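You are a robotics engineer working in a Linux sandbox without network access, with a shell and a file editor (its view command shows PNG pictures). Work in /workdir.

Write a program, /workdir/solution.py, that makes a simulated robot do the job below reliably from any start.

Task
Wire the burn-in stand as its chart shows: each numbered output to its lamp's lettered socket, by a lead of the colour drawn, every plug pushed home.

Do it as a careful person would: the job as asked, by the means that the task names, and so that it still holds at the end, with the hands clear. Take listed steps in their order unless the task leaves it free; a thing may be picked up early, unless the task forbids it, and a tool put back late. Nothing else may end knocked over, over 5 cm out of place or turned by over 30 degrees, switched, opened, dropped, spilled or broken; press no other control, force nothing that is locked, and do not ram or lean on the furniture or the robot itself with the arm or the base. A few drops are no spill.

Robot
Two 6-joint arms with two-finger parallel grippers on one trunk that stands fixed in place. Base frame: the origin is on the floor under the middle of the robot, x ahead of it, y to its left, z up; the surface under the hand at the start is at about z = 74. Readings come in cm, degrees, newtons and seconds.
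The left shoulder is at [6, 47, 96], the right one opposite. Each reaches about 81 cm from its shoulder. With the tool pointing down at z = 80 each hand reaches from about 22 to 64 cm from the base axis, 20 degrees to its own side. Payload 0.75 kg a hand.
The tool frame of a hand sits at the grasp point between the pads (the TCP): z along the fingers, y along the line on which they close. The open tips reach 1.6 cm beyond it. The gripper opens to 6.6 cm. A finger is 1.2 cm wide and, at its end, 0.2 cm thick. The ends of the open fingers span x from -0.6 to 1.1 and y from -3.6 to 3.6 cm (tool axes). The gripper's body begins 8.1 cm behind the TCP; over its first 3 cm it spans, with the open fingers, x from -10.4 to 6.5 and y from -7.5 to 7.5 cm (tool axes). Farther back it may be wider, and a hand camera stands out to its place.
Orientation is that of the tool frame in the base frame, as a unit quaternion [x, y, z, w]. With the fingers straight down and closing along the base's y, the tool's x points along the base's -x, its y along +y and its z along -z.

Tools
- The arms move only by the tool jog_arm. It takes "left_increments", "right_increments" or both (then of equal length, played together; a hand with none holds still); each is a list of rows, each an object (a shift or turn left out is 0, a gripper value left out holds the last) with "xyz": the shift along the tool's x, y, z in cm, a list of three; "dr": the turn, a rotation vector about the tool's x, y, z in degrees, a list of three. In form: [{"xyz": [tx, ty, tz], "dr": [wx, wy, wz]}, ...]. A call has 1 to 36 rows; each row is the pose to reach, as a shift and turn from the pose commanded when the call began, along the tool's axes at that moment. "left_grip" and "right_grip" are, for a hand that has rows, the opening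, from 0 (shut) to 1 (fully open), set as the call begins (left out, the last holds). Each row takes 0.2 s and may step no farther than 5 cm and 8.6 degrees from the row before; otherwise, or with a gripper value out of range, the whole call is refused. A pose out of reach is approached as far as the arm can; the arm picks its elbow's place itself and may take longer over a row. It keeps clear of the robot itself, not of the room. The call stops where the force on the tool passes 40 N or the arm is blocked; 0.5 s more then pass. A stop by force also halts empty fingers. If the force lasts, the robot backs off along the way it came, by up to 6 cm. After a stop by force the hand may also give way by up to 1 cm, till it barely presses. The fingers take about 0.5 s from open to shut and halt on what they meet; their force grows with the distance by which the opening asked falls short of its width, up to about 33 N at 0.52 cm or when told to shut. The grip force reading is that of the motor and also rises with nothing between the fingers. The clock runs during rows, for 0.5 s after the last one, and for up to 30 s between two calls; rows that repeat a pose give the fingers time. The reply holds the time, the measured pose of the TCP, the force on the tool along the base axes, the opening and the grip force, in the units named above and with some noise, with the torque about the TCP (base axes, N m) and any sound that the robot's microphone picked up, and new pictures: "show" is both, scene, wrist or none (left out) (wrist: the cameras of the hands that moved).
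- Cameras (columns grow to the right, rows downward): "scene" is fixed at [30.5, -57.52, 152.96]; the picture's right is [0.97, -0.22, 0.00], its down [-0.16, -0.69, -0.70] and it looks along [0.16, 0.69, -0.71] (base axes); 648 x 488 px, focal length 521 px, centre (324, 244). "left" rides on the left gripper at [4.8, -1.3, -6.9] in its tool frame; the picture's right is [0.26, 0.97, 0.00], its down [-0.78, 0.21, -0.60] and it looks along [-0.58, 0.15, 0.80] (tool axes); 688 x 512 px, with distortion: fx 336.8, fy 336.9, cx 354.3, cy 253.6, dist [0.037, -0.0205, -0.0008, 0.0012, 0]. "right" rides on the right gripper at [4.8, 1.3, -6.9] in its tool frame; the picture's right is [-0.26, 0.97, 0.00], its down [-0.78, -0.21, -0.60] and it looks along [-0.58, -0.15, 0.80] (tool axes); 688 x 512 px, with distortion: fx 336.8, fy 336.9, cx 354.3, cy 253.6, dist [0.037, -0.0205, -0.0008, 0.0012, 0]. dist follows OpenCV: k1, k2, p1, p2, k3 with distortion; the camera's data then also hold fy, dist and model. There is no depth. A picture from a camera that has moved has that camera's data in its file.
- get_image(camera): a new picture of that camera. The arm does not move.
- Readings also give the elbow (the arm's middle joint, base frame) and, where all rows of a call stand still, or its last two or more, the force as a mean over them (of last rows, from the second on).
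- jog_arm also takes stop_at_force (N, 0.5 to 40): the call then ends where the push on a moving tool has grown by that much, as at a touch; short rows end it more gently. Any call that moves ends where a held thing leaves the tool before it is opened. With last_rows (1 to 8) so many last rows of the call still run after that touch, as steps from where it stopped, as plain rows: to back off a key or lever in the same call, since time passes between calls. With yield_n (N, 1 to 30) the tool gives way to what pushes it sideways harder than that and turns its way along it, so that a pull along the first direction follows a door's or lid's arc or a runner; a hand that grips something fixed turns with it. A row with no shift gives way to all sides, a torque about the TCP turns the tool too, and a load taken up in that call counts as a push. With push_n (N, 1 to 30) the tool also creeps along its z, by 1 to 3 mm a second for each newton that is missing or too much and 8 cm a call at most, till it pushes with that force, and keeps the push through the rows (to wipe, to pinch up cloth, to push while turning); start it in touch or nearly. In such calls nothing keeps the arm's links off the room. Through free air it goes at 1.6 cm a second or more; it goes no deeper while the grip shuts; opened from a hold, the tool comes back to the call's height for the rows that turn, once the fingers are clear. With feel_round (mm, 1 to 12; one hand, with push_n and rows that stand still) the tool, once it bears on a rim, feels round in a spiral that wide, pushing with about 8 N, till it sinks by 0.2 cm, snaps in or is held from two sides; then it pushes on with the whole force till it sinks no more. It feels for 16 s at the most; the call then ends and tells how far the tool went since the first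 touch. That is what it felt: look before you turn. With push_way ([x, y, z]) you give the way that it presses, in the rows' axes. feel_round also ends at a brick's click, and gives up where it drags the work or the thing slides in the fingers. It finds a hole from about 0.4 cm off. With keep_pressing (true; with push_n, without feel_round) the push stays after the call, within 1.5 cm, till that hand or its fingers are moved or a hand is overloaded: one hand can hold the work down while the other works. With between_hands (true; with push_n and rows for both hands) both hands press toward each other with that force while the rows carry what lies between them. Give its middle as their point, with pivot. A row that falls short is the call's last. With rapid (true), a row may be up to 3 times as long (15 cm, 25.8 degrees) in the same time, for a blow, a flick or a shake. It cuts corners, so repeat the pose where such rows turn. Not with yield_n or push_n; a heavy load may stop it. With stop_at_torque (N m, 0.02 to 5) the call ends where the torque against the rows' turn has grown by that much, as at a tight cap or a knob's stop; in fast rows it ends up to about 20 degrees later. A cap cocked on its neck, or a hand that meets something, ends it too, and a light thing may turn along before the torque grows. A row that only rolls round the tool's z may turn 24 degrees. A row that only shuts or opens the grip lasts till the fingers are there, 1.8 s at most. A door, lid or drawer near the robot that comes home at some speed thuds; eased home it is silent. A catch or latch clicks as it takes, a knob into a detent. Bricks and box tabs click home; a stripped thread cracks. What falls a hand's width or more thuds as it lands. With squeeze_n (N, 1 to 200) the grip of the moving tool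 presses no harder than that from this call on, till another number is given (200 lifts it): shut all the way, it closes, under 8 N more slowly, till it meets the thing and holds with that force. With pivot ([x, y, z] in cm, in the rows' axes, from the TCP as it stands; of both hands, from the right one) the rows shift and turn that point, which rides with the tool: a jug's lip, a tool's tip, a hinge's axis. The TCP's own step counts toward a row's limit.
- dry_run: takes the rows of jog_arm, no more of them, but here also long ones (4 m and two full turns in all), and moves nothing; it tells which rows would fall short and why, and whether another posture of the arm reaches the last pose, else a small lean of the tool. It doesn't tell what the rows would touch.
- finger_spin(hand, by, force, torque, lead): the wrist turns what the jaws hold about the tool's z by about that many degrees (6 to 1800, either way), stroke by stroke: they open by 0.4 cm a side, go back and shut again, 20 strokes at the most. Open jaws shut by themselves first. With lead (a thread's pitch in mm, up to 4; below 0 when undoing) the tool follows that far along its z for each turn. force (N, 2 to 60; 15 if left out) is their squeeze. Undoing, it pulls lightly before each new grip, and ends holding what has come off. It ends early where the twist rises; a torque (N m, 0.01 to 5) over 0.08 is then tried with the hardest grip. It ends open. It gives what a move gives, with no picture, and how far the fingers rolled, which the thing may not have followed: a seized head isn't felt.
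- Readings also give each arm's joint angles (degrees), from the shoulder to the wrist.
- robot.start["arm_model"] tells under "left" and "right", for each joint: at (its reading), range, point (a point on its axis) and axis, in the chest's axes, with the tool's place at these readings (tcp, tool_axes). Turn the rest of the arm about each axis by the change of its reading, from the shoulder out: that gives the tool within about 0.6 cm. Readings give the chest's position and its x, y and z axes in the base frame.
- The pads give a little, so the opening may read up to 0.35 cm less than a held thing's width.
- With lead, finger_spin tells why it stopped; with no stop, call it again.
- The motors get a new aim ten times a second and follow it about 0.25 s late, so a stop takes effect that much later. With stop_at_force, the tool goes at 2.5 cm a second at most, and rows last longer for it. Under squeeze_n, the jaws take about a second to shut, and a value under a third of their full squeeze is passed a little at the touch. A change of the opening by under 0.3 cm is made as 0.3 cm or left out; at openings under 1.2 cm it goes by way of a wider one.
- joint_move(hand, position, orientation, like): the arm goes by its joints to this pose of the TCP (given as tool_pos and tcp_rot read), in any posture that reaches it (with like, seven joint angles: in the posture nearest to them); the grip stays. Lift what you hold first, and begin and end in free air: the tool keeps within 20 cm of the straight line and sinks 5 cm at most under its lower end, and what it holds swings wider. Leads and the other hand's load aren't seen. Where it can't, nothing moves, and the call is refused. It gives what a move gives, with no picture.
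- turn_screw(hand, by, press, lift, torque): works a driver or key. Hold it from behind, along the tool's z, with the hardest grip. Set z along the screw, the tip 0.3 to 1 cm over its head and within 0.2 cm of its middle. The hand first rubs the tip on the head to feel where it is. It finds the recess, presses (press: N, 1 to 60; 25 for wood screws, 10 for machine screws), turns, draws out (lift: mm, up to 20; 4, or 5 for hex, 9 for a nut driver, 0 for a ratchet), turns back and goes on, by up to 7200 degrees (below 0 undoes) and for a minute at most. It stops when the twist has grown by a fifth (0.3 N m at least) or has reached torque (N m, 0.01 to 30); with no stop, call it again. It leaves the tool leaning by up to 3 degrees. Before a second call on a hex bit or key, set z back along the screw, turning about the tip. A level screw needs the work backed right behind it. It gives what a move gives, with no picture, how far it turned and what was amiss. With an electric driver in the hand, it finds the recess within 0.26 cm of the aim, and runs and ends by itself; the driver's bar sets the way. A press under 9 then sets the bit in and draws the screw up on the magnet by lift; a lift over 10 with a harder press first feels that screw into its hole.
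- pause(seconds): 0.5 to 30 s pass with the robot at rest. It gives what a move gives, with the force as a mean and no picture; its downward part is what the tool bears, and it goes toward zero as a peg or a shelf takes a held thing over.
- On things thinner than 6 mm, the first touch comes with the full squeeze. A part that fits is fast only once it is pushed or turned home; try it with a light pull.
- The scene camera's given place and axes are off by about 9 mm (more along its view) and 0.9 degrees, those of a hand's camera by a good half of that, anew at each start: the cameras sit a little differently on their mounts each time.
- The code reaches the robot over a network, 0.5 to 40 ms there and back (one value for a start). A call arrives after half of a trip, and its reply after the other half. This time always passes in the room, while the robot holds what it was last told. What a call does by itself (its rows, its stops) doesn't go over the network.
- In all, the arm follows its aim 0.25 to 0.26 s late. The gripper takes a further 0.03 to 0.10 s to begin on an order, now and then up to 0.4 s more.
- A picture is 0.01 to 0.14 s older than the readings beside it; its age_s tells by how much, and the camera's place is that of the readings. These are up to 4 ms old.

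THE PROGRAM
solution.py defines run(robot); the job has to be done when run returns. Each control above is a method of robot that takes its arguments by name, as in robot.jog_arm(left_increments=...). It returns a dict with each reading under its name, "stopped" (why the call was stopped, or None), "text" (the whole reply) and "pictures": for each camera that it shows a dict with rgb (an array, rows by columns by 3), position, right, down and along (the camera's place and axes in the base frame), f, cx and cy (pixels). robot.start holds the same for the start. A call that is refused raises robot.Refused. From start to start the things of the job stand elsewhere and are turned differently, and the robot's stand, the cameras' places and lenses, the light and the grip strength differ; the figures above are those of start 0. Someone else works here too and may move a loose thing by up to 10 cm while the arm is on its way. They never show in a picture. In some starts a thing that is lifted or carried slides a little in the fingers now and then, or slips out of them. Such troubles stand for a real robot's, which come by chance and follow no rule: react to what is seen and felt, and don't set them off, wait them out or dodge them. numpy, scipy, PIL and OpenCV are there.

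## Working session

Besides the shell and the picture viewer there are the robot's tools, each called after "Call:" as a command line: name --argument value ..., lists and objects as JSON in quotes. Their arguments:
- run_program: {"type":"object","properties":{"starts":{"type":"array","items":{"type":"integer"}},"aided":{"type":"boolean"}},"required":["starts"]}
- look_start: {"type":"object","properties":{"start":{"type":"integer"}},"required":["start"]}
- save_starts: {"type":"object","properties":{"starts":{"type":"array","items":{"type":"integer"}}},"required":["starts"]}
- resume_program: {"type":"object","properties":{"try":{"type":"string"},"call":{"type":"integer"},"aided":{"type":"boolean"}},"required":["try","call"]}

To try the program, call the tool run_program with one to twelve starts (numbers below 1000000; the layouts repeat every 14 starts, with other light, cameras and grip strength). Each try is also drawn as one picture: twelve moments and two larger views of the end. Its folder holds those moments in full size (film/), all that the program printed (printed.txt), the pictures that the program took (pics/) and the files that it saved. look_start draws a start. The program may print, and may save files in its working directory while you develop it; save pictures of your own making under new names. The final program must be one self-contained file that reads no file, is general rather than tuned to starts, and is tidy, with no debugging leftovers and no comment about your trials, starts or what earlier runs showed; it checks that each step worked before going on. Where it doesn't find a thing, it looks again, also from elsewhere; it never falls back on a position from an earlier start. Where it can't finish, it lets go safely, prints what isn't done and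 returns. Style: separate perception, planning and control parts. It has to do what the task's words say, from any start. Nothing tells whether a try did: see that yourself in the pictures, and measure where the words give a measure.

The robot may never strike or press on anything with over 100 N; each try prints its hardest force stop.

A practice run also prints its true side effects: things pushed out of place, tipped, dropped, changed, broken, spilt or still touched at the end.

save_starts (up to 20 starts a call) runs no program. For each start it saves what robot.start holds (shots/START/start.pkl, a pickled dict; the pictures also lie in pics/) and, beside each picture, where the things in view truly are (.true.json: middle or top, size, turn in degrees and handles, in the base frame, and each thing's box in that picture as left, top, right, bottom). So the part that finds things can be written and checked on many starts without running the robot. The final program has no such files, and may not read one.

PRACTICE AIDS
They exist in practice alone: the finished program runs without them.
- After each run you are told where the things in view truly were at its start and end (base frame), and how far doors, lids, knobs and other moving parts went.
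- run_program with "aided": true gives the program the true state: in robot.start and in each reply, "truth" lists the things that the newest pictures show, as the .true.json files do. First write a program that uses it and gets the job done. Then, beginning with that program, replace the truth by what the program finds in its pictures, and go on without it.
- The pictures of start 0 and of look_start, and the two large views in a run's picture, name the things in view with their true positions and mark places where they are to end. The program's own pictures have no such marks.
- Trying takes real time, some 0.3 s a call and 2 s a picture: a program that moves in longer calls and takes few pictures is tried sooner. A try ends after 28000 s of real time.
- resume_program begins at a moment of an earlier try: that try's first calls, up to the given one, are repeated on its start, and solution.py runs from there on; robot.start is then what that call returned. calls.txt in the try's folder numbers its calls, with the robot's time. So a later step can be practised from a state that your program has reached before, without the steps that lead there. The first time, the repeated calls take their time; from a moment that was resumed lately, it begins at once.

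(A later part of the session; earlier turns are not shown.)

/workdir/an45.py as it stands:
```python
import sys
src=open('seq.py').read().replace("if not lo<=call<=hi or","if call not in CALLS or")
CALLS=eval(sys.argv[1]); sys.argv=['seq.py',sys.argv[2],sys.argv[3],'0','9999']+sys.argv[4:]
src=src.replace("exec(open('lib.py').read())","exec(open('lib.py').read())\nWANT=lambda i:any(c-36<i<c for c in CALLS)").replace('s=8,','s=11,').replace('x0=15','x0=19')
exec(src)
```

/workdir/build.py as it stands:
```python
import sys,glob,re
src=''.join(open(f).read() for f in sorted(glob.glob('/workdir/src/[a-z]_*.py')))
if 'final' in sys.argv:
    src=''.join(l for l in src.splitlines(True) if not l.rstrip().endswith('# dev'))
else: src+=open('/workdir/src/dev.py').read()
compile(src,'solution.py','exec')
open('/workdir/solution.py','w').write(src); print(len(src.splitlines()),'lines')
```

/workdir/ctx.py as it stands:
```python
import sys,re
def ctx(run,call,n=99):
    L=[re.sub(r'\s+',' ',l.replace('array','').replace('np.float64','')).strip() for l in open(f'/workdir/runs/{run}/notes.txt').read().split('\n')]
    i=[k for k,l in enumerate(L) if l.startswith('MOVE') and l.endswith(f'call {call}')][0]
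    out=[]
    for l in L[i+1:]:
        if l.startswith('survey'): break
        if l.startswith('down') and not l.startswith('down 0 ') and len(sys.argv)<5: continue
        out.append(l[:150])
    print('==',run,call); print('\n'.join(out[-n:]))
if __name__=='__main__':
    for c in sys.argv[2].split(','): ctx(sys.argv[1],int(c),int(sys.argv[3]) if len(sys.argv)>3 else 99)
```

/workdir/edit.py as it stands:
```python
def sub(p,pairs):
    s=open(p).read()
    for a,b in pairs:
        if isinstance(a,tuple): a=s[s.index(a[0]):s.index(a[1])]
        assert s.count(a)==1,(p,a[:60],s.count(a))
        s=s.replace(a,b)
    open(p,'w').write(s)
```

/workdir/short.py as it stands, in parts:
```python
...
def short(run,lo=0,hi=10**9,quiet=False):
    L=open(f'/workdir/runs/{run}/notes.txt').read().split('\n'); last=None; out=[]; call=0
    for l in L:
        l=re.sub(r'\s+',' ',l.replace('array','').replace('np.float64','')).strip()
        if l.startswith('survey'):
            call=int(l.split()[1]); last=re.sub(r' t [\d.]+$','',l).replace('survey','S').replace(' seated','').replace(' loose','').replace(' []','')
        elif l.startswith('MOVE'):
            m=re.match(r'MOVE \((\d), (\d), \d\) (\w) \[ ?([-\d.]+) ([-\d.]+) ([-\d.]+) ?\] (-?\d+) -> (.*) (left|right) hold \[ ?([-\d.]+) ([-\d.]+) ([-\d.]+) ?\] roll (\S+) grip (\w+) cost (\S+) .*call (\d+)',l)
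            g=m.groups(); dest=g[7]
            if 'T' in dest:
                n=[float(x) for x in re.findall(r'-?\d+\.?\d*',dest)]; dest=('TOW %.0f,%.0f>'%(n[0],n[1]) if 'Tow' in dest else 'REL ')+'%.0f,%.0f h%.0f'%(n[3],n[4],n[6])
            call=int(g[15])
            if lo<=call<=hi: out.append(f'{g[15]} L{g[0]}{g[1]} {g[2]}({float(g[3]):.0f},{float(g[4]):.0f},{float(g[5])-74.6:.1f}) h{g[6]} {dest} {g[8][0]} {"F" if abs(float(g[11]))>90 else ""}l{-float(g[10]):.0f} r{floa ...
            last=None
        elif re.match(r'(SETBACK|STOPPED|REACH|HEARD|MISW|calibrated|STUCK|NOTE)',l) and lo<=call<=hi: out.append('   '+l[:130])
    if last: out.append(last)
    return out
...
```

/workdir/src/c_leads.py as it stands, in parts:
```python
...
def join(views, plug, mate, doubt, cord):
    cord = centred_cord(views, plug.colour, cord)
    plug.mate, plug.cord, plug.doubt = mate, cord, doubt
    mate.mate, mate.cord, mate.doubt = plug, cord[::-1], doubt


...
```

View /workdir/tmp/m.png

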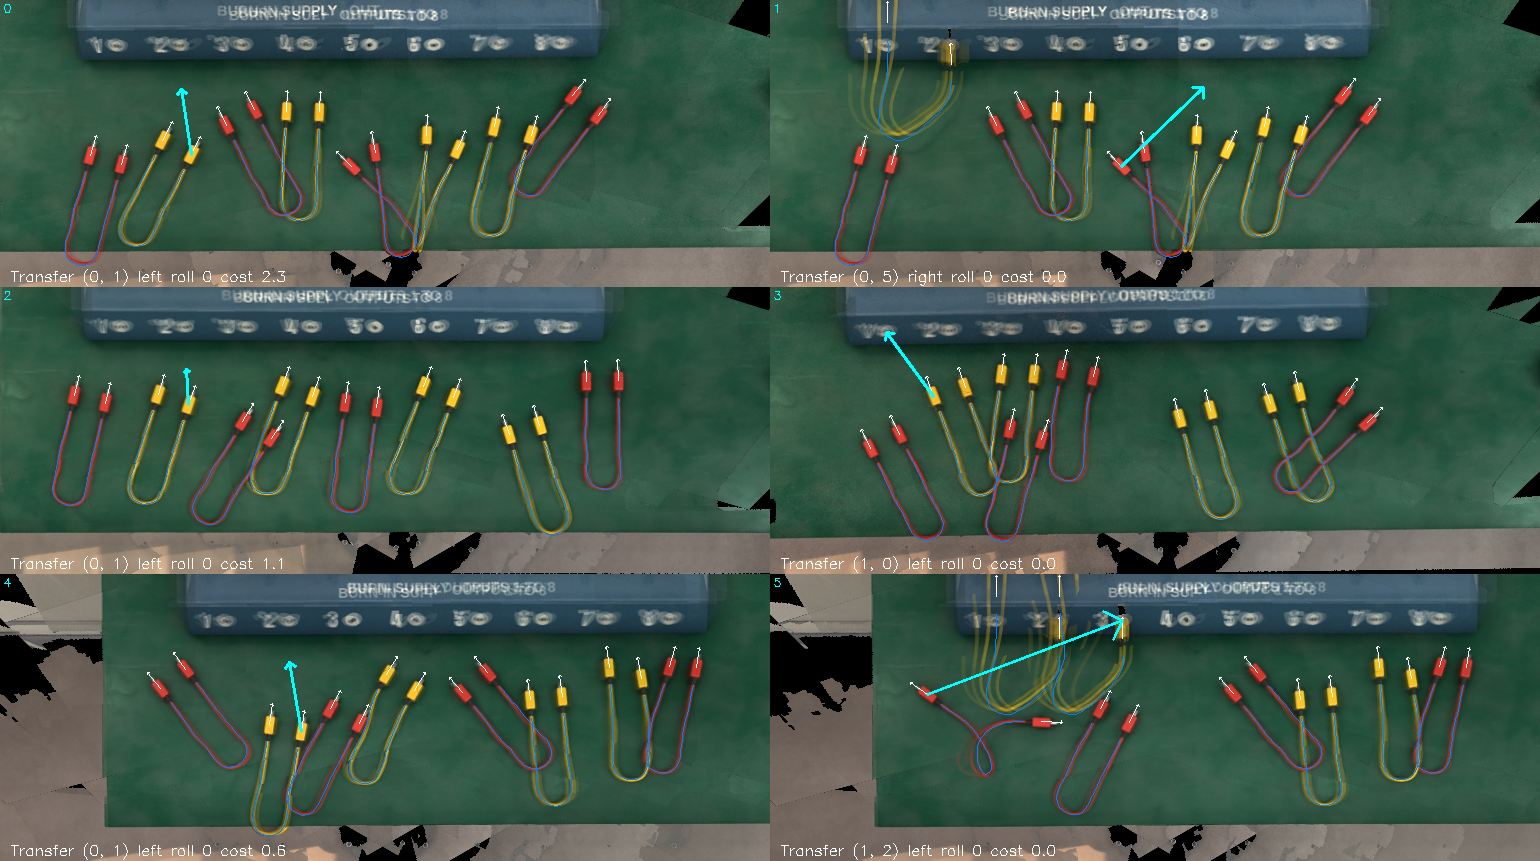

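```bash
cd /workdir && python3 short.py 014_start41 -q | grep -B1 -A2 -E 'STOP|SETB'; c=$(python3 short.py 014_start41 -q | grep -B1 -m1 -E 'STOP' | head -1 | cut -d' ' -f1); python3 ctx.py 014_start41 $c; python3 short.py 014_start30 | cut -c1-190
```

```text
38 L10 y(34,18,0.1) h-31 (0, 1) l l28 r0 g6 c1.4
   SETBACK the plug has slid in the fingers 52
67 L76 y(45,-30,0.0) h20 (0, 7) r l16 r0 g2 c1.3
103 L76 y(44,-26,0.0) h36 (1, 6) r l22 r0 g0 c1.2
--
254 L10 y(38,23,0.0) h60 (1, 0) l l28 r0 g0 c0.0
   STOPPED 274 stopped in row 6 (left hand): the force on the tool passed its limit at 40 N (the readings are from after the stop); t
307 L21 y(39,2,0.0) h-19 (1, 1) l l28 r0 g0 c0.0
346 L21 y(38,-2,0.2) h-96 (0, 2) l l28 r0 g0 c0.0
== 014_start41 254
approach 1 [ 0.07 0.27 -0.09 -0.21 -1.48 0.68] 0.95 0 z 0.55
approach 2 [ 0.08 0.26 -0.09 -0.49 -1.4 0.67] 0.94 0 z 0.55
down 0 [-0.04 -0.03 0.02 0.01 -0.04 0.11] [-1.7 1.5 0.7]
shut 1.19
held [ 0.16 0.06 -0.08 -1.29 0.13 0.12] 0.92 0 1.19 tips [-0.47 -0.29 0.46 0.21] gap 0.84
held [ 0.07 -0. -0.02 -1.09 0.11 0.3 ] 0.92 0 1.19 tips [-0.53 -0.27 0.39 0.23] gap 0.91
near [-1.33 0.01 -0.15] [-0.44 -0.71 -0.6 0.16 -0.46 -0.2 ] [0. 0.02 0.05]
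push 2 [-0.62 0.34 0.23] [-3.03 1.17 0.43] call 268
push 7 [-0.58 0.29 0.17] [-14.38 2.65 3.95] call 269
push 13 [-0.57 0.26 0.15] [-20.32 3.47 3.8 ] call 270
push 19 [-0.56 0.23 0.14] [-23.63 3.05 3.45] call 271
push 25 [-0.57 0.2 0.14] [-29.2 2.16 2.9 ] call 272
push 31 [-0.56 0.19 0.13] [-34.52 1.27 2.06] call 273
STOPPED 274 stopped in row 6 (left hand): the force on the tool passed its limit at 40 N (the readings are from after the stop); the commanded pose is
misses 0 [-0.62 0.25 0.15]
held [-0.01 0.03 -0.03 -0.52 -0.2 -0.45] 0.92 0 1.19 tips [-0.52 -0.23 0.4 0.26] gap 0.9
held [ 0.07 -0.02 -0.03 -0.35 -0.69 0.16] 0.92 0 1.19 tips [-0.6 -0.2 0.34 0.28] gap 0.96
near [-1.4 -0.12 -0.02] [-0.39 0.29 -0.18 0.18 -0.07 -0.55] [ 0. 0.02 -0.01]
push 2 [-0.57 0.29 0.2 ] [-2.52 1.09 0.3 ] call 280
push 7 [-0.43 -0. -0.19] [-7.94 0.54 -1.52] call 281
push 13 [-0.2 -0.01 -0.21] [-9.57 -0.46 -4.11] call 282
push 19 [-0.02 -0.02 -0.21] [-17.55 -0.19 -3.52] call 283
push 25 [ 0.03 -0.04 -0.22] [-19.5 -0.72 -4.36] call 284
push 31 [ 0.26 -0.05 -0.2 ] [-16.94 -2.58 -8.61] call 285
push 37 [ 0.39 -0.11 -0.21] [-20.51 -3.64 -12.24] snap call 286
push on [ 0.4 -0.11 -0.22] [-25.87 -2.4 -9.21]
   calibrated [50.84 6.93 76.94 0.85] 0.38 [7, 11, 14, 16, 10, 12, 13, 12] 020 101 211 350 431 540 670 761
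38 L10 y(42,32,0.0) h21 (1, 0) l l28 r0 g0 c0.0 | 14 0 of 0 r41 r37 y32 y27c y22cc r21 y17 r16 r13 r9 y-3 y-8 y-16c y-21c r-27 r-30
78 L10 y(44,26,0.0) h24 TOW 38,30>43,39 h-87 l l8 r0 gcord c9.1 | 14 1 of 1 r41 r37 y26 y23cc r21 y17 r16 r13 r9 y-4 y-8 y-16c y-21c r-27 r-30
   SETBACK the fingers did not close on the cord alone 89
104 L10 y(44,26,0.0) h21 TOW 38,28>36,32 h-81 l l8 r0 gcord c8.4 | 14 1 of 1 r41 r37 y26 y23cc r21 y17 r16 r13 r9 y-4 y-8 y-16c y-21c r-27 r-30
131 L10 y(36,32,0.5) h-77 (0, 1) l l28 r0 g0 c0.0 | 14 1 of 1 r41 r37c y33cc y32 r21 y17 r16 r13 r9 y-4 y-8 y-16c y-21c r-27 r-30
   SETBACK the fingers did not close on the plug alone 143
158 L10 y(36,32,0.5) h-77 (0, 1) l l28 r0 g2 c1.4 | 14 1 of 1 r41 r37c y33cc y32 r21 y17 r16 r13 r9 y-4 y-8 y-16c y-21c r-27 r-30
   SETBACK the fingers did not close on the plug alone 170
185 L10 y(36,32,0.5) h-77 (0, 1) l l28 r0 g3 c2.6 | 14 1 of 1 r41 r37c y33cc y32 r21 y17 r16 r13 r9 y-4 y-8 y-16c y-21c r-27 r-30
   SETBACK the fingers did not close on the plug alone 197
212 L67 r(43,-27,0.0) h-36 (0, 6) r l28 r0 g0 c0.0 | 14 1 of 1 r41 r37c y33cc y32 r21 y17 r16 r13 r9 y-4 y-8 y-16c y-21c r-27 r-30
248 L67 r(39,-30,-0.1) h-63 (1, 7) r l28 r0 g0 c0.0 | 14 2 of 2 r41 r37c y33cc y32 r21 y17 r16 r13 r9 y-4 y-8 y-16c y-21c r-30
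286 L54 r(45,9,0.1) h-13 (0, 5) l l35 r-22 g0 c1.5 | 14 3 of 3 r41 r37c y33cc y32 r21 y17 r16 r13 r9 y-4 y-8 y-16 y-21T
326 L54 r(47,11,0.1) h48 (1, 4) l l35 r0 g0 c0.6 | 14 4 of 4 r41 r37c y33cc y32 r21 y17 r16 r11 y-4c y-8 y-16 y-21T
367 L76 y(43,-21,-0.0) h15 TOW 37,-22>29,-22 h17 r l8 r0 gcord c5.0 | 14 5 of 5 r41 r37c y33cc y32 r21 y17 r16 y-3 y-8 y-16 y-21T
393 L76 y(35,-21,0.0) h17 (0, 7) r l28 r0 g0 c0.0 | 14 5 of 5 r41 r37c y33cc y32 r21 y17 r16 y-4 y-8 y-17 y-21
430 L76 y(40,-18,0.1) h49 TOW 37,-21>31,-21 h54 r l8 r0 gcord c6.5 | 14 6 of 6 r41 r37c y33cc y32 r21 y17 r16 y-4 y-8 y-18
457 L76 y(33,-18,0.1) h89 (1, 6) r l28 r0 g0 c0.0 | 14 6 of 6 r41 r37c y33cc y32 r21 y17 r16 y-4 y-8 y-18
495 L43 y(39,-4,0.1) h15 TOW 29,-11>29,-24 h-164 r Fl0 r0 gcord c5.0 | 14 7 of 7 r41 r37c y33cc y32 r21 y17 r16 y-4 y-8
522 L35 r(36,16,0.1) h-15 REL 43,-9 h-30 l l38 r0 g0 c3.4 | 14 7 of 7 r41 r37c y33cc y32 r21 y17 r16 y-9 y-16
549 L21 y(46,17,0.1) h-16 (0, 2) l l28 r0 g0 c0.0 | 14 7 of 7 r41 r37c y33c y32 y17 r14 r-9 y-9 y-16
586 L21 y(42,33,0.1) h34 (1, 1) l l28 r0 g0 c0.0 | 14 8 of 8 r41 r37c y33 y32 r14 r-9 y-9 y-16
623 L35 r(38,14,0.2) h67 (0, 3) l l28 r0 g0 c0.0 | 14 9 of 9 r41 r37c y32 r14 r-9 y-9 y-16
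660 L35 r(43,-8,0.0) h-65 TOW 37,2>30,13 h-44 l l8 r0 gcord c6.5 | 14 10 of 10 r41 r37c y32 r-8 y-9 y-16
687 L35 r(35,6,0.3) h-87 REL 43,-9 h-30 l l38 r0 g0 c6.1 | 14 10 of 10 r41 r37c y32 r6 y-9 y-16
716 L35 r(43,-9,0.0) h-56 (1, 5) r l28 r0 g0 c1.0 | 14 10 of 10 r41 r37c y32 r-9 y-9 y-16
753 L02 r(35,41,0.1) h24 (0, 0) l l16 r0 g11 c3.2 | 14 11 of 11 r41 r37c y32 y-9 y-16
789 L02 r(38,34,0.1) h-41 TOW 35,38>29,38 h-57 l Fl0 r0 gcord c5.0 | 14 12 of 12 r34c y32c y-9 y-16
816 L02 r(33,35,0.1) h-75 TOW 32,42>29,47 h-102 l l8 r0 gcord c6.5 | 14 12 of 12 r35c y34c y-9 y-16
843 L02 r(31,42,0.1) h-107 TOW 33,48>30,53 h-126 l l8 r0 gcord c8.0 | 14 12 of 12 y42c r42c y-9 y-16
870 L02 r(32,49,0.0) h-123 TOW 35,52>32,58 h-128 l l8 r0 gcord c9.6 | 14 12 of 12 y50c r49c y-9 y-16
897 L02 r(35,55,0.1) h-150 REL 43,18 h0 l l-0 r0 g0 c8.1 | 14 12 of 12 y58c r55c y-9 y-16
926 L02 r(43,18,-0.0) h-25 (1, 2) l l22 r0 g0 c0.8 | 14 12 of 12 r18c y18c y-9 y-16
979 L43 y(35,-9,0.1) h55 REL 37,6 h30 r l16 r0 g0 c4.7 | 28 13 of 13 y21TV?29 y-9 y-16 [((1, 0), 29, '')]
1022 L43 y(38,-13,-0.1) h-43 (0, 4) r l28 r12 g0 c0.6 | 28 13 of 13 y19V?29 y6 y-13 [((1, 0), 29, '')]
1074 L43 y(37,7,0.1) h64 (1, 3) l l22 r0 g0 c0.4 | 28 14 of 14 y19V?29 y7 [((1, 0), 29, '')]
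1126 L10 y(45,19,1.9) h-67 (0, 1) l l28 r0 g0 c16.0 | 28 15 of 15 y19V?29 [((1, 0), 29, '')]
   SETBACK the fingers did not close on the plug alone 1137
1152 L10 y(44,19,1.0) h-72 (0, 1) l l35 r0 g10 c16.1 | 14 15 of 15 y19
1190 L43 y(55,12,8.1) h1 (1, 3) l l28 r0 g0 c0.0 | 14 16 of 16 [((1, 0), 20, ''), ((0, 1), 20, '')] [('proud', (1, 3), (0.22))]
S 1224 14 16 of 16 [((1, 0), 20, ''), ((0, 1), 20, '')]
```

```bash
cd /workdir && python3 - <<'E'
from edit import sub
sub('short.py',[("c{g[14]}'+(","c{g[14]}'+(' HOIST '+','.join('%.0f'%float(x) for x in re.findall(r'-?[\\d.]+',l.split('land')[1])[:2]) if 'land [' in l else '')+(")])
E
cp -r src old/src_017; python3 build.py
```

```text
2061 lines
```

Call:
run_program --starts '[31,35,16,34,22,40,18]'

```text
start 31: the program ran to its end; ended at 7024 s after 2095 calls; force stops 0; side effects: none; picture: runs/017_start31/film.png
truly, at the start (base frame, cm): red lead middle [33.3, 16.0, 74.4]; red plug middle [40.4, 22.3, 74.6], turned -63.0 degrees; red plug middle [42.6, 18.3, 74.6], turned -62.0 degrees; yellow lead middle [29.1, 33.6, 74.3]; yellow plug middle [38.3, 31.4, 74.6], turned -117.0 degrees; yellow plug middle [36.2, 27.3, 74.6], turned -117.0 degrees; yellow lead middle [30.5, -16.2, 74.5]; yellow plug middle [40.0, -15.9, 74.6], turned -104.0 degrees; yellow plug middle [38.8, -21.2, 74.8], turned -109.0 degrees; red lead middle [26.6, 42.1, 74.3]; red plug middle [36.2, 41.8, 74.6], turned -106.0 degrees; red plug middle [34.9, 37.4, 74.6], turned -106.0 degrees; yellow lead middle [33.1, 11.9, 74.4]; yellow plug middle [42.3, 13.7, 74.7], turned -94.0 degrees; yellow plug middle [42.3, 9.1, 74.6], turned -93.0 degrees; red lead middle [27.5, -0.9, 74.5]
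truly, at the end (base frame, cm): red lead middle [44.9, 0.5, 78.4]; red plug middle [49.2, 10.7, 77.0], turned -90.0 degrees; red plug middle [55.2, -7.2, 82.8], turned -90.0 degrees; yellow lead middle [45.0, 36.4, 77.8]; yellow plug middle [55.1, 37.8, 82.9], turned -90.0 degrees; yellow plug middle [49.1, 28.7, 77.0], turned -90.0 degrees; yellow lead middle [45.1, -17.7, 77.4]; yellow plug middle [55.2, -16.2, 82.8], turned -90.0 degrees; yellow plug middle [49.2, -25.2, 76.9], turned -90.0 degrees; red lead middle [45.0, 27.6, 78.4]; red plug middle [49.2, 37.7, 77.0], turned -89.0 degrees; red plug middle [55.1, 19.8, 82.8], turned -92.0 degrees; yellow lead middle [44.8, 26.8, 78.6]; yellow plug middle [49.2, 19.7, 77.0], turned -72.0 degrees; yellow plug middle [55.2, 28.7, 82.8], turned 90.0 degrees; red lead middle [47.6, -2.8, 81.0]

start 35: the program ran to its end; ended at 5507 s after 1832 calls; force stops 0; side effects: none; picture: runs/017_start35/film.png
truly, at the start (base frame, cm): red lead middle [29.3, 23.5, 74.4]; red plug middle [38.4, 20.7, 74.6], turned -122.0 degrees; red plug middle [36.0, 16.6, 74.7], turned -124.0 degrees; yellow lead middle [32.7, 33.5, 74.3]; yellow plug middle [42.2, 32.8, 74.6], turned -108.0 degrees; yellow plug middle [40.7, 28.4, 74.6], turned -108.0 degrees; yellow lead middle [28.3, -22.3, 74.3]; yellow plug middle [36.5, -17.4, 74.6], turned -73.0 degrees; yellow plug middle [37.8, -21.8, 74.6], turned -73.0 degrees; red lead middle [32.5, 44.7, 74.3]; red plug middle [42.1, 44.8, 74.6], turned -103.0 degrees; red plug middle [41.0, 40.3, 74.6], turned -103.0 degrees; yellow lead middle [34.0, 16.0, 74.3]; yellow plug middle [43.4, 15.1, 74.6], turned -112.0 degrees; yellow plug middle [41.9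, 10.7, 74.6], turned -110.0 degrees; red lead middle [31.5, 5.1, 74.3]
truly, at the end (base frame, cm): red lead middle [45.2, 0.1, 78.6]; red plug middle [49.2, 10.7, 77.0], turned -57.0 degrees; red plug middle [55.2, -7.2, 82.8], turned -91.0 degrees; yellow lead middle [46.0, 37.0, 77.4]; yellow plug middle [55.1, 37.8, 82.8], turned -91.0 degrees; yellow plug middle [49.1, 28.8, 77.0], turned -91.0 degrees; yellow lead middle [45.3, -17.7, 77.6]; yellow plug middle [55.2, -16.2, 82.8], turned -90.0 degrees; yellow plug middle [49.1, -25.3, 77.0], turned -90.0 degrees; red lead middle [44.7, 27.4, 79.1]; red plug middle [49.2, 37.7, 77.0], turned -90.0 degrees; red plug middle [55.2, 19.7, 82.8], turned -90.0 degrees; yellow lead middle [44.3, 26.5, 78.2]; yellow plug middle [55.2, 28.7, 82.8], turned -90.0 degrees; yellow plug middle [49.1, 19.7, 77.1], turned -90.0 degrees; red lead middle [44.8, 0.5, 78.4]

start 16: the program ran to its end; ended at 2637 s after 935 calls; force stops 0; side effects: none; picture: runs/017_start16/film.png
truly, at the start (base frame, cm): red lead middle [27.9, 20.6, 74.6]; red plug middle [37.5, 20.4, 74.8], turned -103.0 degrees; red plug middle [36.0, 15.8, 74.6], turned -107.0 degrees; yellow lead middle [34.3, 26.0, 74.4]; yellow plug middle [42.5, 31.1, 74.6], turned -70.0 degrees; yellow plug middle [43.6, 26.6, 74.6], turned -72.0 degrees; yellow lead middle [32.7, -21.8, 74.3]; yellow plug middle [40.7, -16.9, 74.6], turned -73.0 degrees; yellow plug middle [42.3, -21.2, 74.6], turned -77.0 degrees; red lead middle [27.8, 34.3, 74.3]; red plug middle [35.1, 40.3, 74.6], turned -65.0 degrees; red plug middle [37.1, 36.2, 74.6], turned -65.0 degrees; yellow lead middle [36.2, 20.3, 74.4]; yellow plug middle [45.4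, 21.4, 74.7], turned -99.0 degrees; yellow plug middle [45.4, 16.8, 74.6], turned -98.0 degrees; red lead middle [36.3, 12.0, 74.3]
truly, at the end (base frame, cm): red lead middle [45.0, 0.3, 78.4]; red plug middle [49.2, 10.7, 77.0], turned -93.0 degrees; red plug middle [55.2, -7.2, 82.8], turned -85.0 degrees; yellow lead middle [45.9, 36.6, 77.2]; yellow plug middle [55.1, 37.8, 82.9], turned -91.0 degrees; yellow plug middle [49.2, 28.8, 77.0], turned -90.0 degrees; yellow lead middle [43.9, -18.5, 78.8]; yellow plug middle [55.2, -16.2, 82.8], turned -91.0 degrees; yellow plug middle [49.2, -25.2, 77.0], turned -90.0 degrees; red lead middle [44.7, 27.6, 79.3]; red plug middle [49.2, 37.7, 77.0], turned -90.0 degrees; red plug middle [55.2, 19.8, 82.8], turned -91.0 degrees; yellow lead middle [44.1, 26.5, 78.4]; yellow plug middle [55.2, 28.8, 82.8], turned -90.0 degrees; yellow plug middle [49.1, 19.7, 77.0], turned -90.0 degrees; red lead middle [45.0, 1.0, 78.3]

start 34: the program ran to its end; ended at 9156 s after 2591 calls; force stops 0; side effects: none; picture: runs/017_start34/film.png
truly, at the start (base frame, cm): red lead middle [30.0, 10.2, 74.3]; red plug middle [39.2, 8.0, 74.6], turned -119.0 degrees; red plug middle [37.1, 3.9, 74.6], turned -118.0 degrees; yellow lead middle [27.3, 16.1, 74.4]; yellow plug middle [36.9, 16.7, 74.6], turned -98.0 degrees; yellow plug middle [36.0, 12.2, 74.7], turned -101.0 degrees; yellow lead middle [34.9, -34.7, 74.4]; yellow plug middle [44.9, -31.9, 74.6], turned -86.0 degrees; yellow plug middle [43.3, -36.5, 74.6], turned -81.0 degrees; red lead middle [36.3, 24.8, 74.3]; red plug middle [42.2, 32.3, 74.6], turned -53.0 degrees; red plug middle [45.0, 28.6, 74.6], turned -53.0 degrees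; yellow lead middle [34.5, 1.7, 74.3]; yellow plug middle [44.1, -0.1, 74.6], turned -121.0 degrees; yellow plug middle [41.7, -4.1, 74.6], turned -121.0 degrees; red lead middle [35.7, -18.7, 74.4]
truly, at the end (base frame, cm): red lead middle [44.9, -14.6, 78.5]; red plug middle [49.2, -4.2, 77.0], turned -90.0 degrees; red plug middle [55.2, -22.2, 82.8], turned -90.0 degrees; yellow lead middle [44.7, 21.0, 77.4]; yellow plug middle [55.2, 22.8, 82.8], turned -90.0 degrees; yellow plug middle [49.2, 13.8, 77.0], turned -91.0 degrees; yellow lead middle [43.7, -34.7, 79.3]; yellow plug middle [49.2, -40.3, 77.0], turned 91.0 degrees; yellow plug middle [55.1, -31.2, 82.8], turned 89.0 degrees; red lead middle [43.7, 10.0, 77.3]; red plug middle [55.2, 4.8, 82.8], turned -102.0 degrees; red plug middle [42.9, 19.6, 74.8], turned 75.0 degrees; yellow lead middle [44.2, 10.4, 77.7]; yellow plug middle [55.2, 13.7, 82.8], turned -89.0 degrees; yellow plug middle [49.1, 4.7, 77.0], turned -89.0 degrees; red lead middle [45.1, -14.7, 77.5]
Not done: the red lead from output 1 to socket C.

start 22: the program ran to its end; ended at 3931 s after 1316 calls; force stops 0; side effects: none; picture: runs/017_start22/film.png
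truly, at the start (base frame, cm): red lead middle [29.5, -3.1, 74.3]; red plug middle [36.9, 2.8, 74.6], turned -65.0 degrees; red plug middle [38.8, -1.3, 74.6], turned -65.0 degrees; yellow lead middle [36.6, 8.2, 74.3]; yellow plug middle [44.3, 13.8, 74.6], turned -68.0 degrees; yellow plug middle [46.0, 9.5, 74.6], turned -68.0 degrees; yellow lead middle [27.4, -40.5, 74.4]; yellow plug middle [35.5, -35.7, 74.6], turned -70.0 degrees; yellow plug middle [36.3, -38.1, 74.6], turned -62.0 degrees; red lead middle [34.9, 22.2, 74.3]; red plug middle [44.0, 25.1, 74.6], turned -86.0 degrees; red plug middle [44.3, 20.5, 74.6], turned -86.0 degrees; yellow lead middle [32.2, -9.3, 74.3]; yellow plug middle [41.3, -6.5, 74.6], turned -87.0 degrees; yellow plug middle [41.5, -11.1, 74.6], turned -87.0 degrees; red lead middle [36.9, -18.6, 74.3]
truly, at the end (base frame, cm): red lead middle [44.7, -19.6, 78.9]; red plug middle [49.2, -9.3, 77.0], turned -89.0 degrees; red plug middle [55.1, -27.3, 82.9], turned -90.0 degrees; yellow lead middle [44.7, 16.3, 77.8]; yellow plug middle [55.1, 17.8, 82.8], turned -92.0 degrees; yellow plug middle [49.1, 8.8, 77.0], turned -91.0 degrees; yellow lead middle [44.9, -41.2, 82.9]; yellow plug middle [55.1, -36.2, 82.9], turned -122.0 degrees; yellow plug middle [49.2, -45.2, 77.0], turned -91.0 degrees; red lead middle [44.8, 7.4, 78.8]; red plug middle [49.2, 17.7, 77.0], turned -89.0 degrees; red plug middle [55.1, -0.3, 82.8], turned -88.0 degrees; yellow lead middle [43.9, 6.5, 79.2]; yellow plug middle [55.2, 8.7, 82.8], turned -89.0 degrees; yellow plug middle [49.1, -0.2, 77.1], turned -90.0 degrees; red lead middle [45.0, -19.7, 77.7]

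start 40: the program ran to its end; ended at 2311 s after 835 calls; force stops 0; side effects: none; picture: runs/017_start40/film.png
truly, at the start (base frame, cm): red lead middle [26.0, 21.3, 74.5]; red plug middle [35.4, 19.4, 74.7], turned -116.0 degrees; red plug middle [33.3, 15.2, 74.6], turned -116.0 degrees; yellow lead middle [29.9, 24.2, 74.3]; yellow plug middle [37.9, 29.2, 74.6], turned -74.0 degrees; yellow plug middle [39.5, 24.9, 74.6], turned -72.0 degrees; yellow lead middle [27.7, -23.5, 74.3]; yellow plug middle [36.3, -19.3, 74.6], turned -78.0 degrees; yellow plug middle [37.3, -23.8, 74.6], turned -78.0 degrees; red lead middle [30.5, 32.9, 74.3]; red plug middle [37.2, 39.7, 74.6], turned -59.0 degrees; red plug middle [39.6, 35.8, 74.6], turned -59.0 degrees; yellow lead middle [25.7, 8.7, 74.3]; yellow plug middle [35.3, 8.0, 74.6], turned -108.0 degrees; yellow plug middle [33.8, 3.7, 74.6], turned -108.0 degrees; red lead middle [27.7, -7.2, 74.3]
truly, at the end (base frame, cm): red lead middle [39.8, -4.5, 79.2]; red plug middle [44.2, 5.8, 77.0], turned -90.0 degrees; red plug middle [50.2, -12.2, 82.8], turned -90.0 degrees; yellow lead middle [40.2, 31.4, 77.4]; yellow plug middle [50.1, 32.8, 82.8], turned -92.0 degrees; yellow plug middle [44.2, 23.8, 77.0], turned -90.0 degrees; yellow lead middle [40.1, -22.6, 77.6]; yellow plug middle [44.2, -30.2, 77.0], turned -90.0 degrees; red lead middle [39.7, 22.3, 79.7]; red plug middle [44.2, 32.8, 77.0], turned -90.0 degrees; red plug middle [50.2, 14.8, 82.8], turned -90.0 degrees; yellow lead middle [39.1, 21.6, 78.6]; yellow plug middle [50.1, 23.8, 82.8], turned -90.0 degrees; yellow plug middle [44.1, 14.8, 77.0], turned -90.0 degrees; red lead middle [39.3, -4.8, 79.7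]; red plug middle [50.2, -3.2, 82.8], turned -90.0 degrees

start 18: the program ran to its end; ended at 3131 s after 1037 calls; force stops 0; side effects: none; picture: runs/017_start18/film.png
truly, at the start (base frame, cm): red lead middle [28.1, 23.9, 74.3]; red plug middle [37.6, 23.2, 74.6], turned -108.0 degrees; red plug middle [36.2, 18.9, 74.6], turned -108.0 degrees; yellow lead middle [33.3, 29.8, 74.3]; yellow plug middle [41.9, 34.0, 74.6], turned -78.0 degrees; yellow plug middle [42.8, 29.5, 74.6], turned -78.0 degrees; yellow lead middle [32.0, -18.5, 74.3]; yellow plug middle [41.1, -15.7, 74.6], turned -87.0 degrees; yellow plug middle [41.3, -20.3, 74.6], turned -87.0 degrees; red lead middle [34.6, 37.2, 74.3]; red plug middle [42.3, 42.8, 74.6], turned -68.0 degrees; red plug middle [44.0, 38.5, 74.6], turned -68.0 degrees; yellow lead middle [35.9, 9.3, 74.3]; yellow plug middle [44.2, 13.3, 74.6], turned -73.0 degrees; yellow plug middle [45.6, 8.9, 74.6], turned -73.0 degrees; red lead middle [27.7, 4.2, 74.4]
truly, at the end (base frame, cm): red lead middle [44.8, 0.4, 79.0]; red plug middle [49.2, 10.7, 77.0], turned -90.0 degrees; red plug middle [55.2, -7.3, 82.8], turned -90.0 degrees; yellow lead middle [44.9, 36.3, 77.8]; yellow plug middle [55.2, 37.8, 82.8], turned -91.0 degrees; yellow plug middle [49.2, 28.8, 77.0], turned -90.0 degrees; yellow lead middle [45.1, -17.6, 77.6]; yellow plug middle [55.2, -16.2, 82.8], turned -92.0 degrees; yellow plug middle [49.2, -25.2, 77.0], turned -90.0 degrees; red lead middle [44.5, 28.1, 79.6]; red plug middle [49.2, 37.7, 77.0], turned -90.0 degrees; red plug middle [55.2, 19.8, 82.8], turned -90.0 degrees; yellow lead middle [44.2, 27.0, 78.7]; yellow plug middle [55.2, 28.8, 82.8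], turned -90.0 degrees; yellow plug middle [49.2, 19.8, 77.0], turned -90.0 degrees; red lead middle [45.0, 0.2, 77.4]
```

```bash
cd /workdir; for s in 31 35 16 34 22 40 18; do d=017_start$s; echo "$d mv=$(grep -c '^MOVE' runs/$d/notes.txt) tow=$(grep '^MOVE' runs/$d/notes.txt | grep -c Tow) hoist=$(grep -c 'land \[' runs/$d/notes.txt) sb=$(grep -c SETBACK runs/$d/notes.txt) cord: $(grep '^ cord' runs/$d/notes.txt | cut -d' ' -f3 | tr '\n' ' ')"; grep SETBACK runs/$d/notes.txt | sed 's/ [0-9]*$//' | sort | uniq -c; done; python3 short.py 017_start34 | cut -c1-170 | head -60
```

```text
017_start31 mv=47 tow=11 hoist=1 sb=23 cord: 0.24 0.24 0.24 0.36 0.36 0.45 0.6 0.36 0.27 
     13 SETBACK something is in the way of the fingers
      3 SETBACK the arm was stopped on its way
      5 SETBACK the fingers did not close on the cord alone
      1 SETBACK the fingers did not close on the plug alone
      1 SETBACK the plug can't be pushed home as it is held
017_start35 mv=41 tow=4 hoist=1 sb=0 cord: 0.35 0.33 0.35 0.34 
017_start16 mv=27 tow=9 hoist=1 sb=1 cord: 0.34 0.24 0.36 0.36 0.33 0.36 0.36 0.36 0.35 
      1 SETBACK the fingers did not close on the cord alone
017_start34 mv=60 tow=17 hoist=3 sb=27 cord: 0.35 0.37 0.28 0.35 0.37 0.36 0.35 0.34 0.35 0.28 0.34 0.35 0.13 0.34 
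      1 SETBACK a pose is out of reach
      4 SETBACK something is in the way of the fingers
      6 SETBACK the arm was stopped on its way
      1 SETBACK the fingers did not close on the cord alone
      1 SETBACK the plug has slid in the fingers
     14 SETBACK the plug is no longer where it was
017_start22 mv=31 tow=7 hoist=1 sb=1 cord: 0.36 0.37 0.34 0.37 0.39 0.37 0.34 
      1 SETBACK the arm was stopped on its way
017_start40 mv=23 tow=6 hoist=1 sb=2 cord: 0.24 0.36 0.36 0.36 0.34 
      1 SETBACK the arm was stopped on its way
      1 SETBACK the fingers did not close on the cord alone
017_start18 mv=25 tow=6 hoist=0 sb=1 cord: 0.36 0.37 0.34 0.24 0.37 0.39 
      1 SETBACK the fingers did not close on the cord alone
   calibrated [50.31 -8.82 76.85 0.02] 1.13 [14, 14, 11, 7, 13, 12, 11, 8] 020 101 211 350 431 540 670 761
38 L10 y(36,12,-0.1) h-10 (0, 1) l l28 r0 g0 c0.0 | 14 0 of 0 r32 r29 y17 y12 r8c r4 y-0 y-4 r-11 r-15c y-21c y-25 y-32 y-37c r-41c r-45
74 L10 y(39,19,0.0) h48 (1, 0) l l28 r0 g0 c0.0 | 14 1 of 1 r32 r29 y19 r8c r4 y-0 y-4 r-11 r-15c y-21c y-25 y-32 y-37c r-41c r-45
111 L21 y(44,-0,-0.1) h-31 (1, 1) l l28 r0 g0 c0.0 | 14 2 of 2 r32 r29 r8 r4 y-0 y-4 r-11 r-15c y-21c y-25 y-32 y-37c r-41c r-45
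148 L21 y(43,-4,-0.0) h-91 (0, 2) l l28 r0 g0 c0.0 | 14 3 of 3 r32 r29 r8 r4 y-4 r-11 r-15c y-21c y-25 y-32 y-37c r-41c r-45
186 L02 r(45,29,0.1) h39 REL 33,15 h0 l l28 r0 g0 c3.6 | 14 4 of 4 r32 r29 r8 r4 r-11 r-15c y-21c y-25 y-32 y-37c r-41c r-45
214 L02 r(41,33,0.0) h54 (1, 2) l l28 r0 g0 c0.0 | 14 4 of 4 r33 r16 r8 r4 r-11 r-15c y-21c y-25 y-32 y-37c r-41c r-45 [('proud', (1, 1), (0.14))]
266 L54 r(44,-15,-0.2) h41 (0, 5) r l22 r0 g0 c0.7 HOIST 39,-12 | 28 5 of 5 r10V?30 r8c r4 r-11 r-15c y-21c y-25 y-32 y-37c r-41c r-45 [((1, 2), 30, '')]
319 L54 r(38,-16,-0.0) h49 (1, 4) r l16 r0 g2 c2.1 | 28 6 of 6 r10V?30 r8c r4 r-16 y-24 y-26c y-32 y-37c r-41c r-45 [((1, 2), 30, '')]
370 L02 r(34,11,3.0) h150 TOW 37,10>35,13 h-179 l l8 r0 gcord c14.5 | 28 7 of 7 r11V?30 r8 r4 y-20 y-26 y-32 y-37c r-41c r-45 [((1, 2), 30, '')]
   STOPPED 380 stopped in row 6 (left hand): the force on the tool changed by as much as was asked; the commanded pose now lies on th
   SETBACK the arm was stopped on its way 383
   HEARD 384 thud
414 L02 r(48,13,0.0) h14 TOW 40,6>42,3 h73 l Fl0 r0 gcord c10.0 | 28 7 of 7 r13V?29 r8c r4 y-20 y-26 y-32 y-37c r-41c r-45 [((1, 2), 29, '')]
   STOPPED 421 stopped in row 2 (left hand): the held thing left the tool; the commanded pose is now the measured one
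   SETBACK the arm was stopped on its way 424
455 L43 y(39,-20,-0.0) h-159 TOW 44,-9>33,-3 h13 r l8 r0 gcord c5.0 | 28 7 of 7 r13TV?29 r8c r4 y-20 y-26 y-32 y-37c r-41c r-45 [((1, 2), 29, '')]
497 L67 r(45,-41,-0.1) h-16 (0, 6) r l28 r0 g0 c0.0 HOIST 39,-44 | 28 7 of 7 r13V?29 r8c r4 y-14?15 y-17?15 y-32 y-37c r-41c r-45 [((1, 2), 29, '')]
549 L67 r(38,-41,-0.1) h-53 (1, 7) r l28 r0 g0 c0.0 | 28 8 of 8 r13V?29 r8c r4 y-16TV?27 y-17?27 y-31c y-35c r-41 [((1, 2), 29, '')]
614 L76 y(43,-31,0.0) h50 TOW 36,-38>28,-38 h47 r Fl0 r0 gcord c5.0 | 28 9 of 9 r13TV?29 r8c r4 y-13?15 y-17?15 y-31 y-35T [((1, 2), 29, '')]
655 L43 y(38,-17,0.1) h-84 TOW 36,-4>29,7 h-46 l l8 r0 gcord c6.5 | 28 9 of 9 r12V?29 r8c r4 y-16TV?27 y-17?27 y-34 y-35 [((1, 2), 29, '')]
697 L35 r(37,4,-0.1) h-35 REL 36,-12 h-30 l l38 r0 g0 c3.7 HOIST 36,1 | 28 9 of 9 r13V?29 r8c r4 y-5 y-6 y-34 y-35 [((1, 2), 29, '')]
740 L35 r(34,-0,0.3) h38 (0, 3) r l35 r0 g4 c1.3 | 28 9 of 9 y13?inf r12V?29 r-0 y-5 y-6c r-12 y-34 y-35 [((1, 2), 29, '')]
792 L35 r(37,-12,0.0) h-33 (1, 5) r l28 r0 g0 c0.0 | 28 10 of 10 r13TV?29 y-5c y-6c r-12 y-34 y-35 [((1, 2), 29, '')]
844 L43 y(35,-6,-0.0) h-52 TOW 28,7>28,13 h166 l Fl0 r0 gcord c8.0 | 28 11 of 11 r12V?29 y-5 y-6 y-33V?28 y-35?28 [((1, 2), 29, '')]
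886 L43 y(34,-1,0.0) h-60 (0, 4) r l16 r0 g2 c5.3 | 28 11 of 11 r13TV?29 y1 y-1 y-34 y-35 [((1, 2), 29, '')]
   SETBACK something is in the way of the fingers 894
924 L02 r(48,13,-0.2) h18 TOW 40,6>38,3 h72 l l8 r0 gcord c11.7 | 28 11 of 11 r13TV?29 y1 y-1 y-34 y-35 [((1, 2), 29, '')]
   STOPPED 932 stopped in row 4 (left hand): the held thing left the tool; the commanded pose is now the measured one
   SETBACK the arm was stopped on its way 935
966 L76 y(38,-35,-0.1) h2 TOW 29,-39>29,-45 h38 r Fl0 r0 gcord c6.5 | 28 11 of 11 r13V?29 y1 y-1 y-34 y-35 [((1, 2), 29, '')]
1009 L76 y(35,-36,0.2) h60 TOW 31,-43>29,-46 h50 r Fl0 r0 gcord c8.0 | 28 11 of 11 r12V?29 y1 y-1 y-36 y-37 [((1, 2), 29, '')]
   STOPPED 1016 stopped in row 4 (right hand): the held thing left the tool; the commanded pose is now the measured one
   SETBACK the arm was stopped on its way 1019
1050 L43 y(34,-1,0.1) h-60 REL 36,-13 h0 r l-0 r0 g1 c8.6 | 28 11 of 11 r13V?29 y1 y-1 y-36 y-37 [((1, 2), 29, '')]
1092 L43 y(36,-14,-0.1) h1 (1, 3) r l28 r0 g0 c0.0 | 28 11 of 11 r13V?29 y-6 y-14 y-36 y-37 [((1, 2), 29, '')]
1143 L43 y(33,-5,-0.0) h162 (0, 4) r l28 r0 g0 c0.0 | 28 12 of 12 r12V?29 y-5 y-36 y-37 [((1, 2), 29, '')]
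1195 L02 r(48,13,-0.5) h12 TOW 39,5>41,2 h87 l Fl0 r0 gcord c12.8 | 28 13 of 13 r13V?29 y-36 y-37 [((1, 2), 29, ''), ((1, 3), 40, ''), ((0, 4), 40, '')]
1237 L76 y(35,-36,0.2) h58 TOW 29,-45>29,-49 h45 r Fl0 r0 gcord c9.5 | 28 13 of 13 r13TV?28 y-36 y-37 [((1, 2), 28, ''), ((1, 3), 38, ''), ((0, 4), 38, '')] [('proud', (1
1279 L02 r(46,13,-0.0) h42 (0, 0) l l28 r0 g0 c16.0 | 28 13 of 13 r13TV?29 y-40 y-40 [((1, 2), 29, ''), ((1, 3), 38, ''), ((0, 4), 38, '')]
   SETBACK the plug is no longer where it was 1285
1315 L02 r(46,13,0.7) h47 (0, 0) l l28 r0 g2 c17.4 | 28 13 of 13 r13TV?29 y-40 y-40 [((1, 2), 29, ''), ((1, 3), 39, ''), ((0, 4), 39, '')] [('proud', (1, 3), (0.23))]
   SETBACK the plug is no longer where it was 1320
1350 L76 y(34,-40,0.2) h66 TOW 30,-47>28,-50 h56 r Fl0 r0 gcord c11.2 | 28 13 of 13 r12TV?29 y-40 y-40 [((1, 2), 29, ''), ((1, 3), 38, ''), ((0, 4), 38, '')] [('proud', (
1392 L02 r(46,13,-0.1) h47 (0, 0) l l28 r0 g3 c18.6 | 28 13 of 13 r13TV?29 y-43V?28 y-44?28 [((1, 2), 29, ''), ((1, 3), 39, ''), ((0, 4), 39, '')] [('proud', (1, 1), (0.1
   SETBACK the plug is no longer where it was 1398
1428 L76 y(34,-44,-0.1) h34 (1, 6) r l22 r0 g0 c18.2 | 28 13 of 13 r12TV?29 y-44 y-44 [((1, 2), 29, ''), ((1, 3), 38, ''), ((0, 4), 38, '')]
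   SETBACK something is in the way of the fingers 1438
1468 L02 r(46,13,0.1) h45 (0, 0) l l35 r0 g1 c19.7 | 28 13 of 13 r13TV?29 y-44 y-44 [((1, 2), 29, ''), ((1, 3), 38, ''), ((0, 4), 38, '')]
   SETBACK the plug is no longer where it was 1474
1504 L76 y(34,-44,-0.1) h34 (1, 6) r l16 r0 g2 c19.6 | 28 13 of 13 r13TV?29 y-44 y-44 [((1, 2), 29, ''), ((1, 3), 40, ''), ((0, 4), 40, '')] [('proud', (1, 1), (0.15)), (
   SETBACK something is in the way of the fingers 1514
1544 L02 r(46,12,0.6) h43 TOW 41,5>35,5 h74 l l8 r0 gcord c19.7 | 28 13 of 13 r12TV?29 y-44 y-44 [((1, 2), 29, ''), ((1, 3), 39, ''), ((0, 4), 39, '')]
1586 L02 r(46,12,0.1) h41 (0, 0) l l28 r0 g5 c21.0 | 28 13 of 13 r12TV?29 y-44 y-44 [((1, 2), 29, ''), ((1, 3), 38, ''), ((0, 4), 38, '')] [('proud', (1, 3), (0.27))]
   SETBACK the plug is no longer where it was 1591
1621 L76 y(34,-44,-0.1) h33 TOW 27,-53>29,-56 h-129 r l8 r0 gcord c20.0 | 28 13 of 13 r13TV?29 y-44 y-44 [((1, 2), 29, ''), ((1, 3), 37, ''), ((0, 4), 37, '')] [('proud',
1663 L76 y(33,-46,-0.0) h53 (1, 6) r l22 r0 g0 c16.6 | 28 13 of 13 r13TV?29 y-46 y-46 [((1, 2), 29, ''), ((1, 3), 39, ''), ((0, 4), 39, '')] [('proud', (1, 1), (0.15)), (
   SETBACK something is in the way of the fingers 1672
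1702 L76 y(33,-46,-0.1) h51 TOW 28,-59>33,-67 h-140 r l8 r0 gcord c14.0 | 28 13 of 13 r13TV?29 y-46 y-46 [((1, 2), 29, ''), ((1, 3), 37, ''), ((0, 4), 37, '')]
1743 L76 y(34,-53,0.1) h75 (1, 6) r l28 r0 g6 c2.0 | 28 13 of 13 r13TV?29 y-53 y-55 [((1, 2), 29, ''), ((1, 3), 40, ''), ((0, 4), 40, '')] [('proud', (1, 2), (0.16))]
```

```bash
cd /workdir && python3 an45.py "(186,214,266,370,414,455,614,655,844,1009)" 2 017_start34 -52 38
```

```text
(no output)
```

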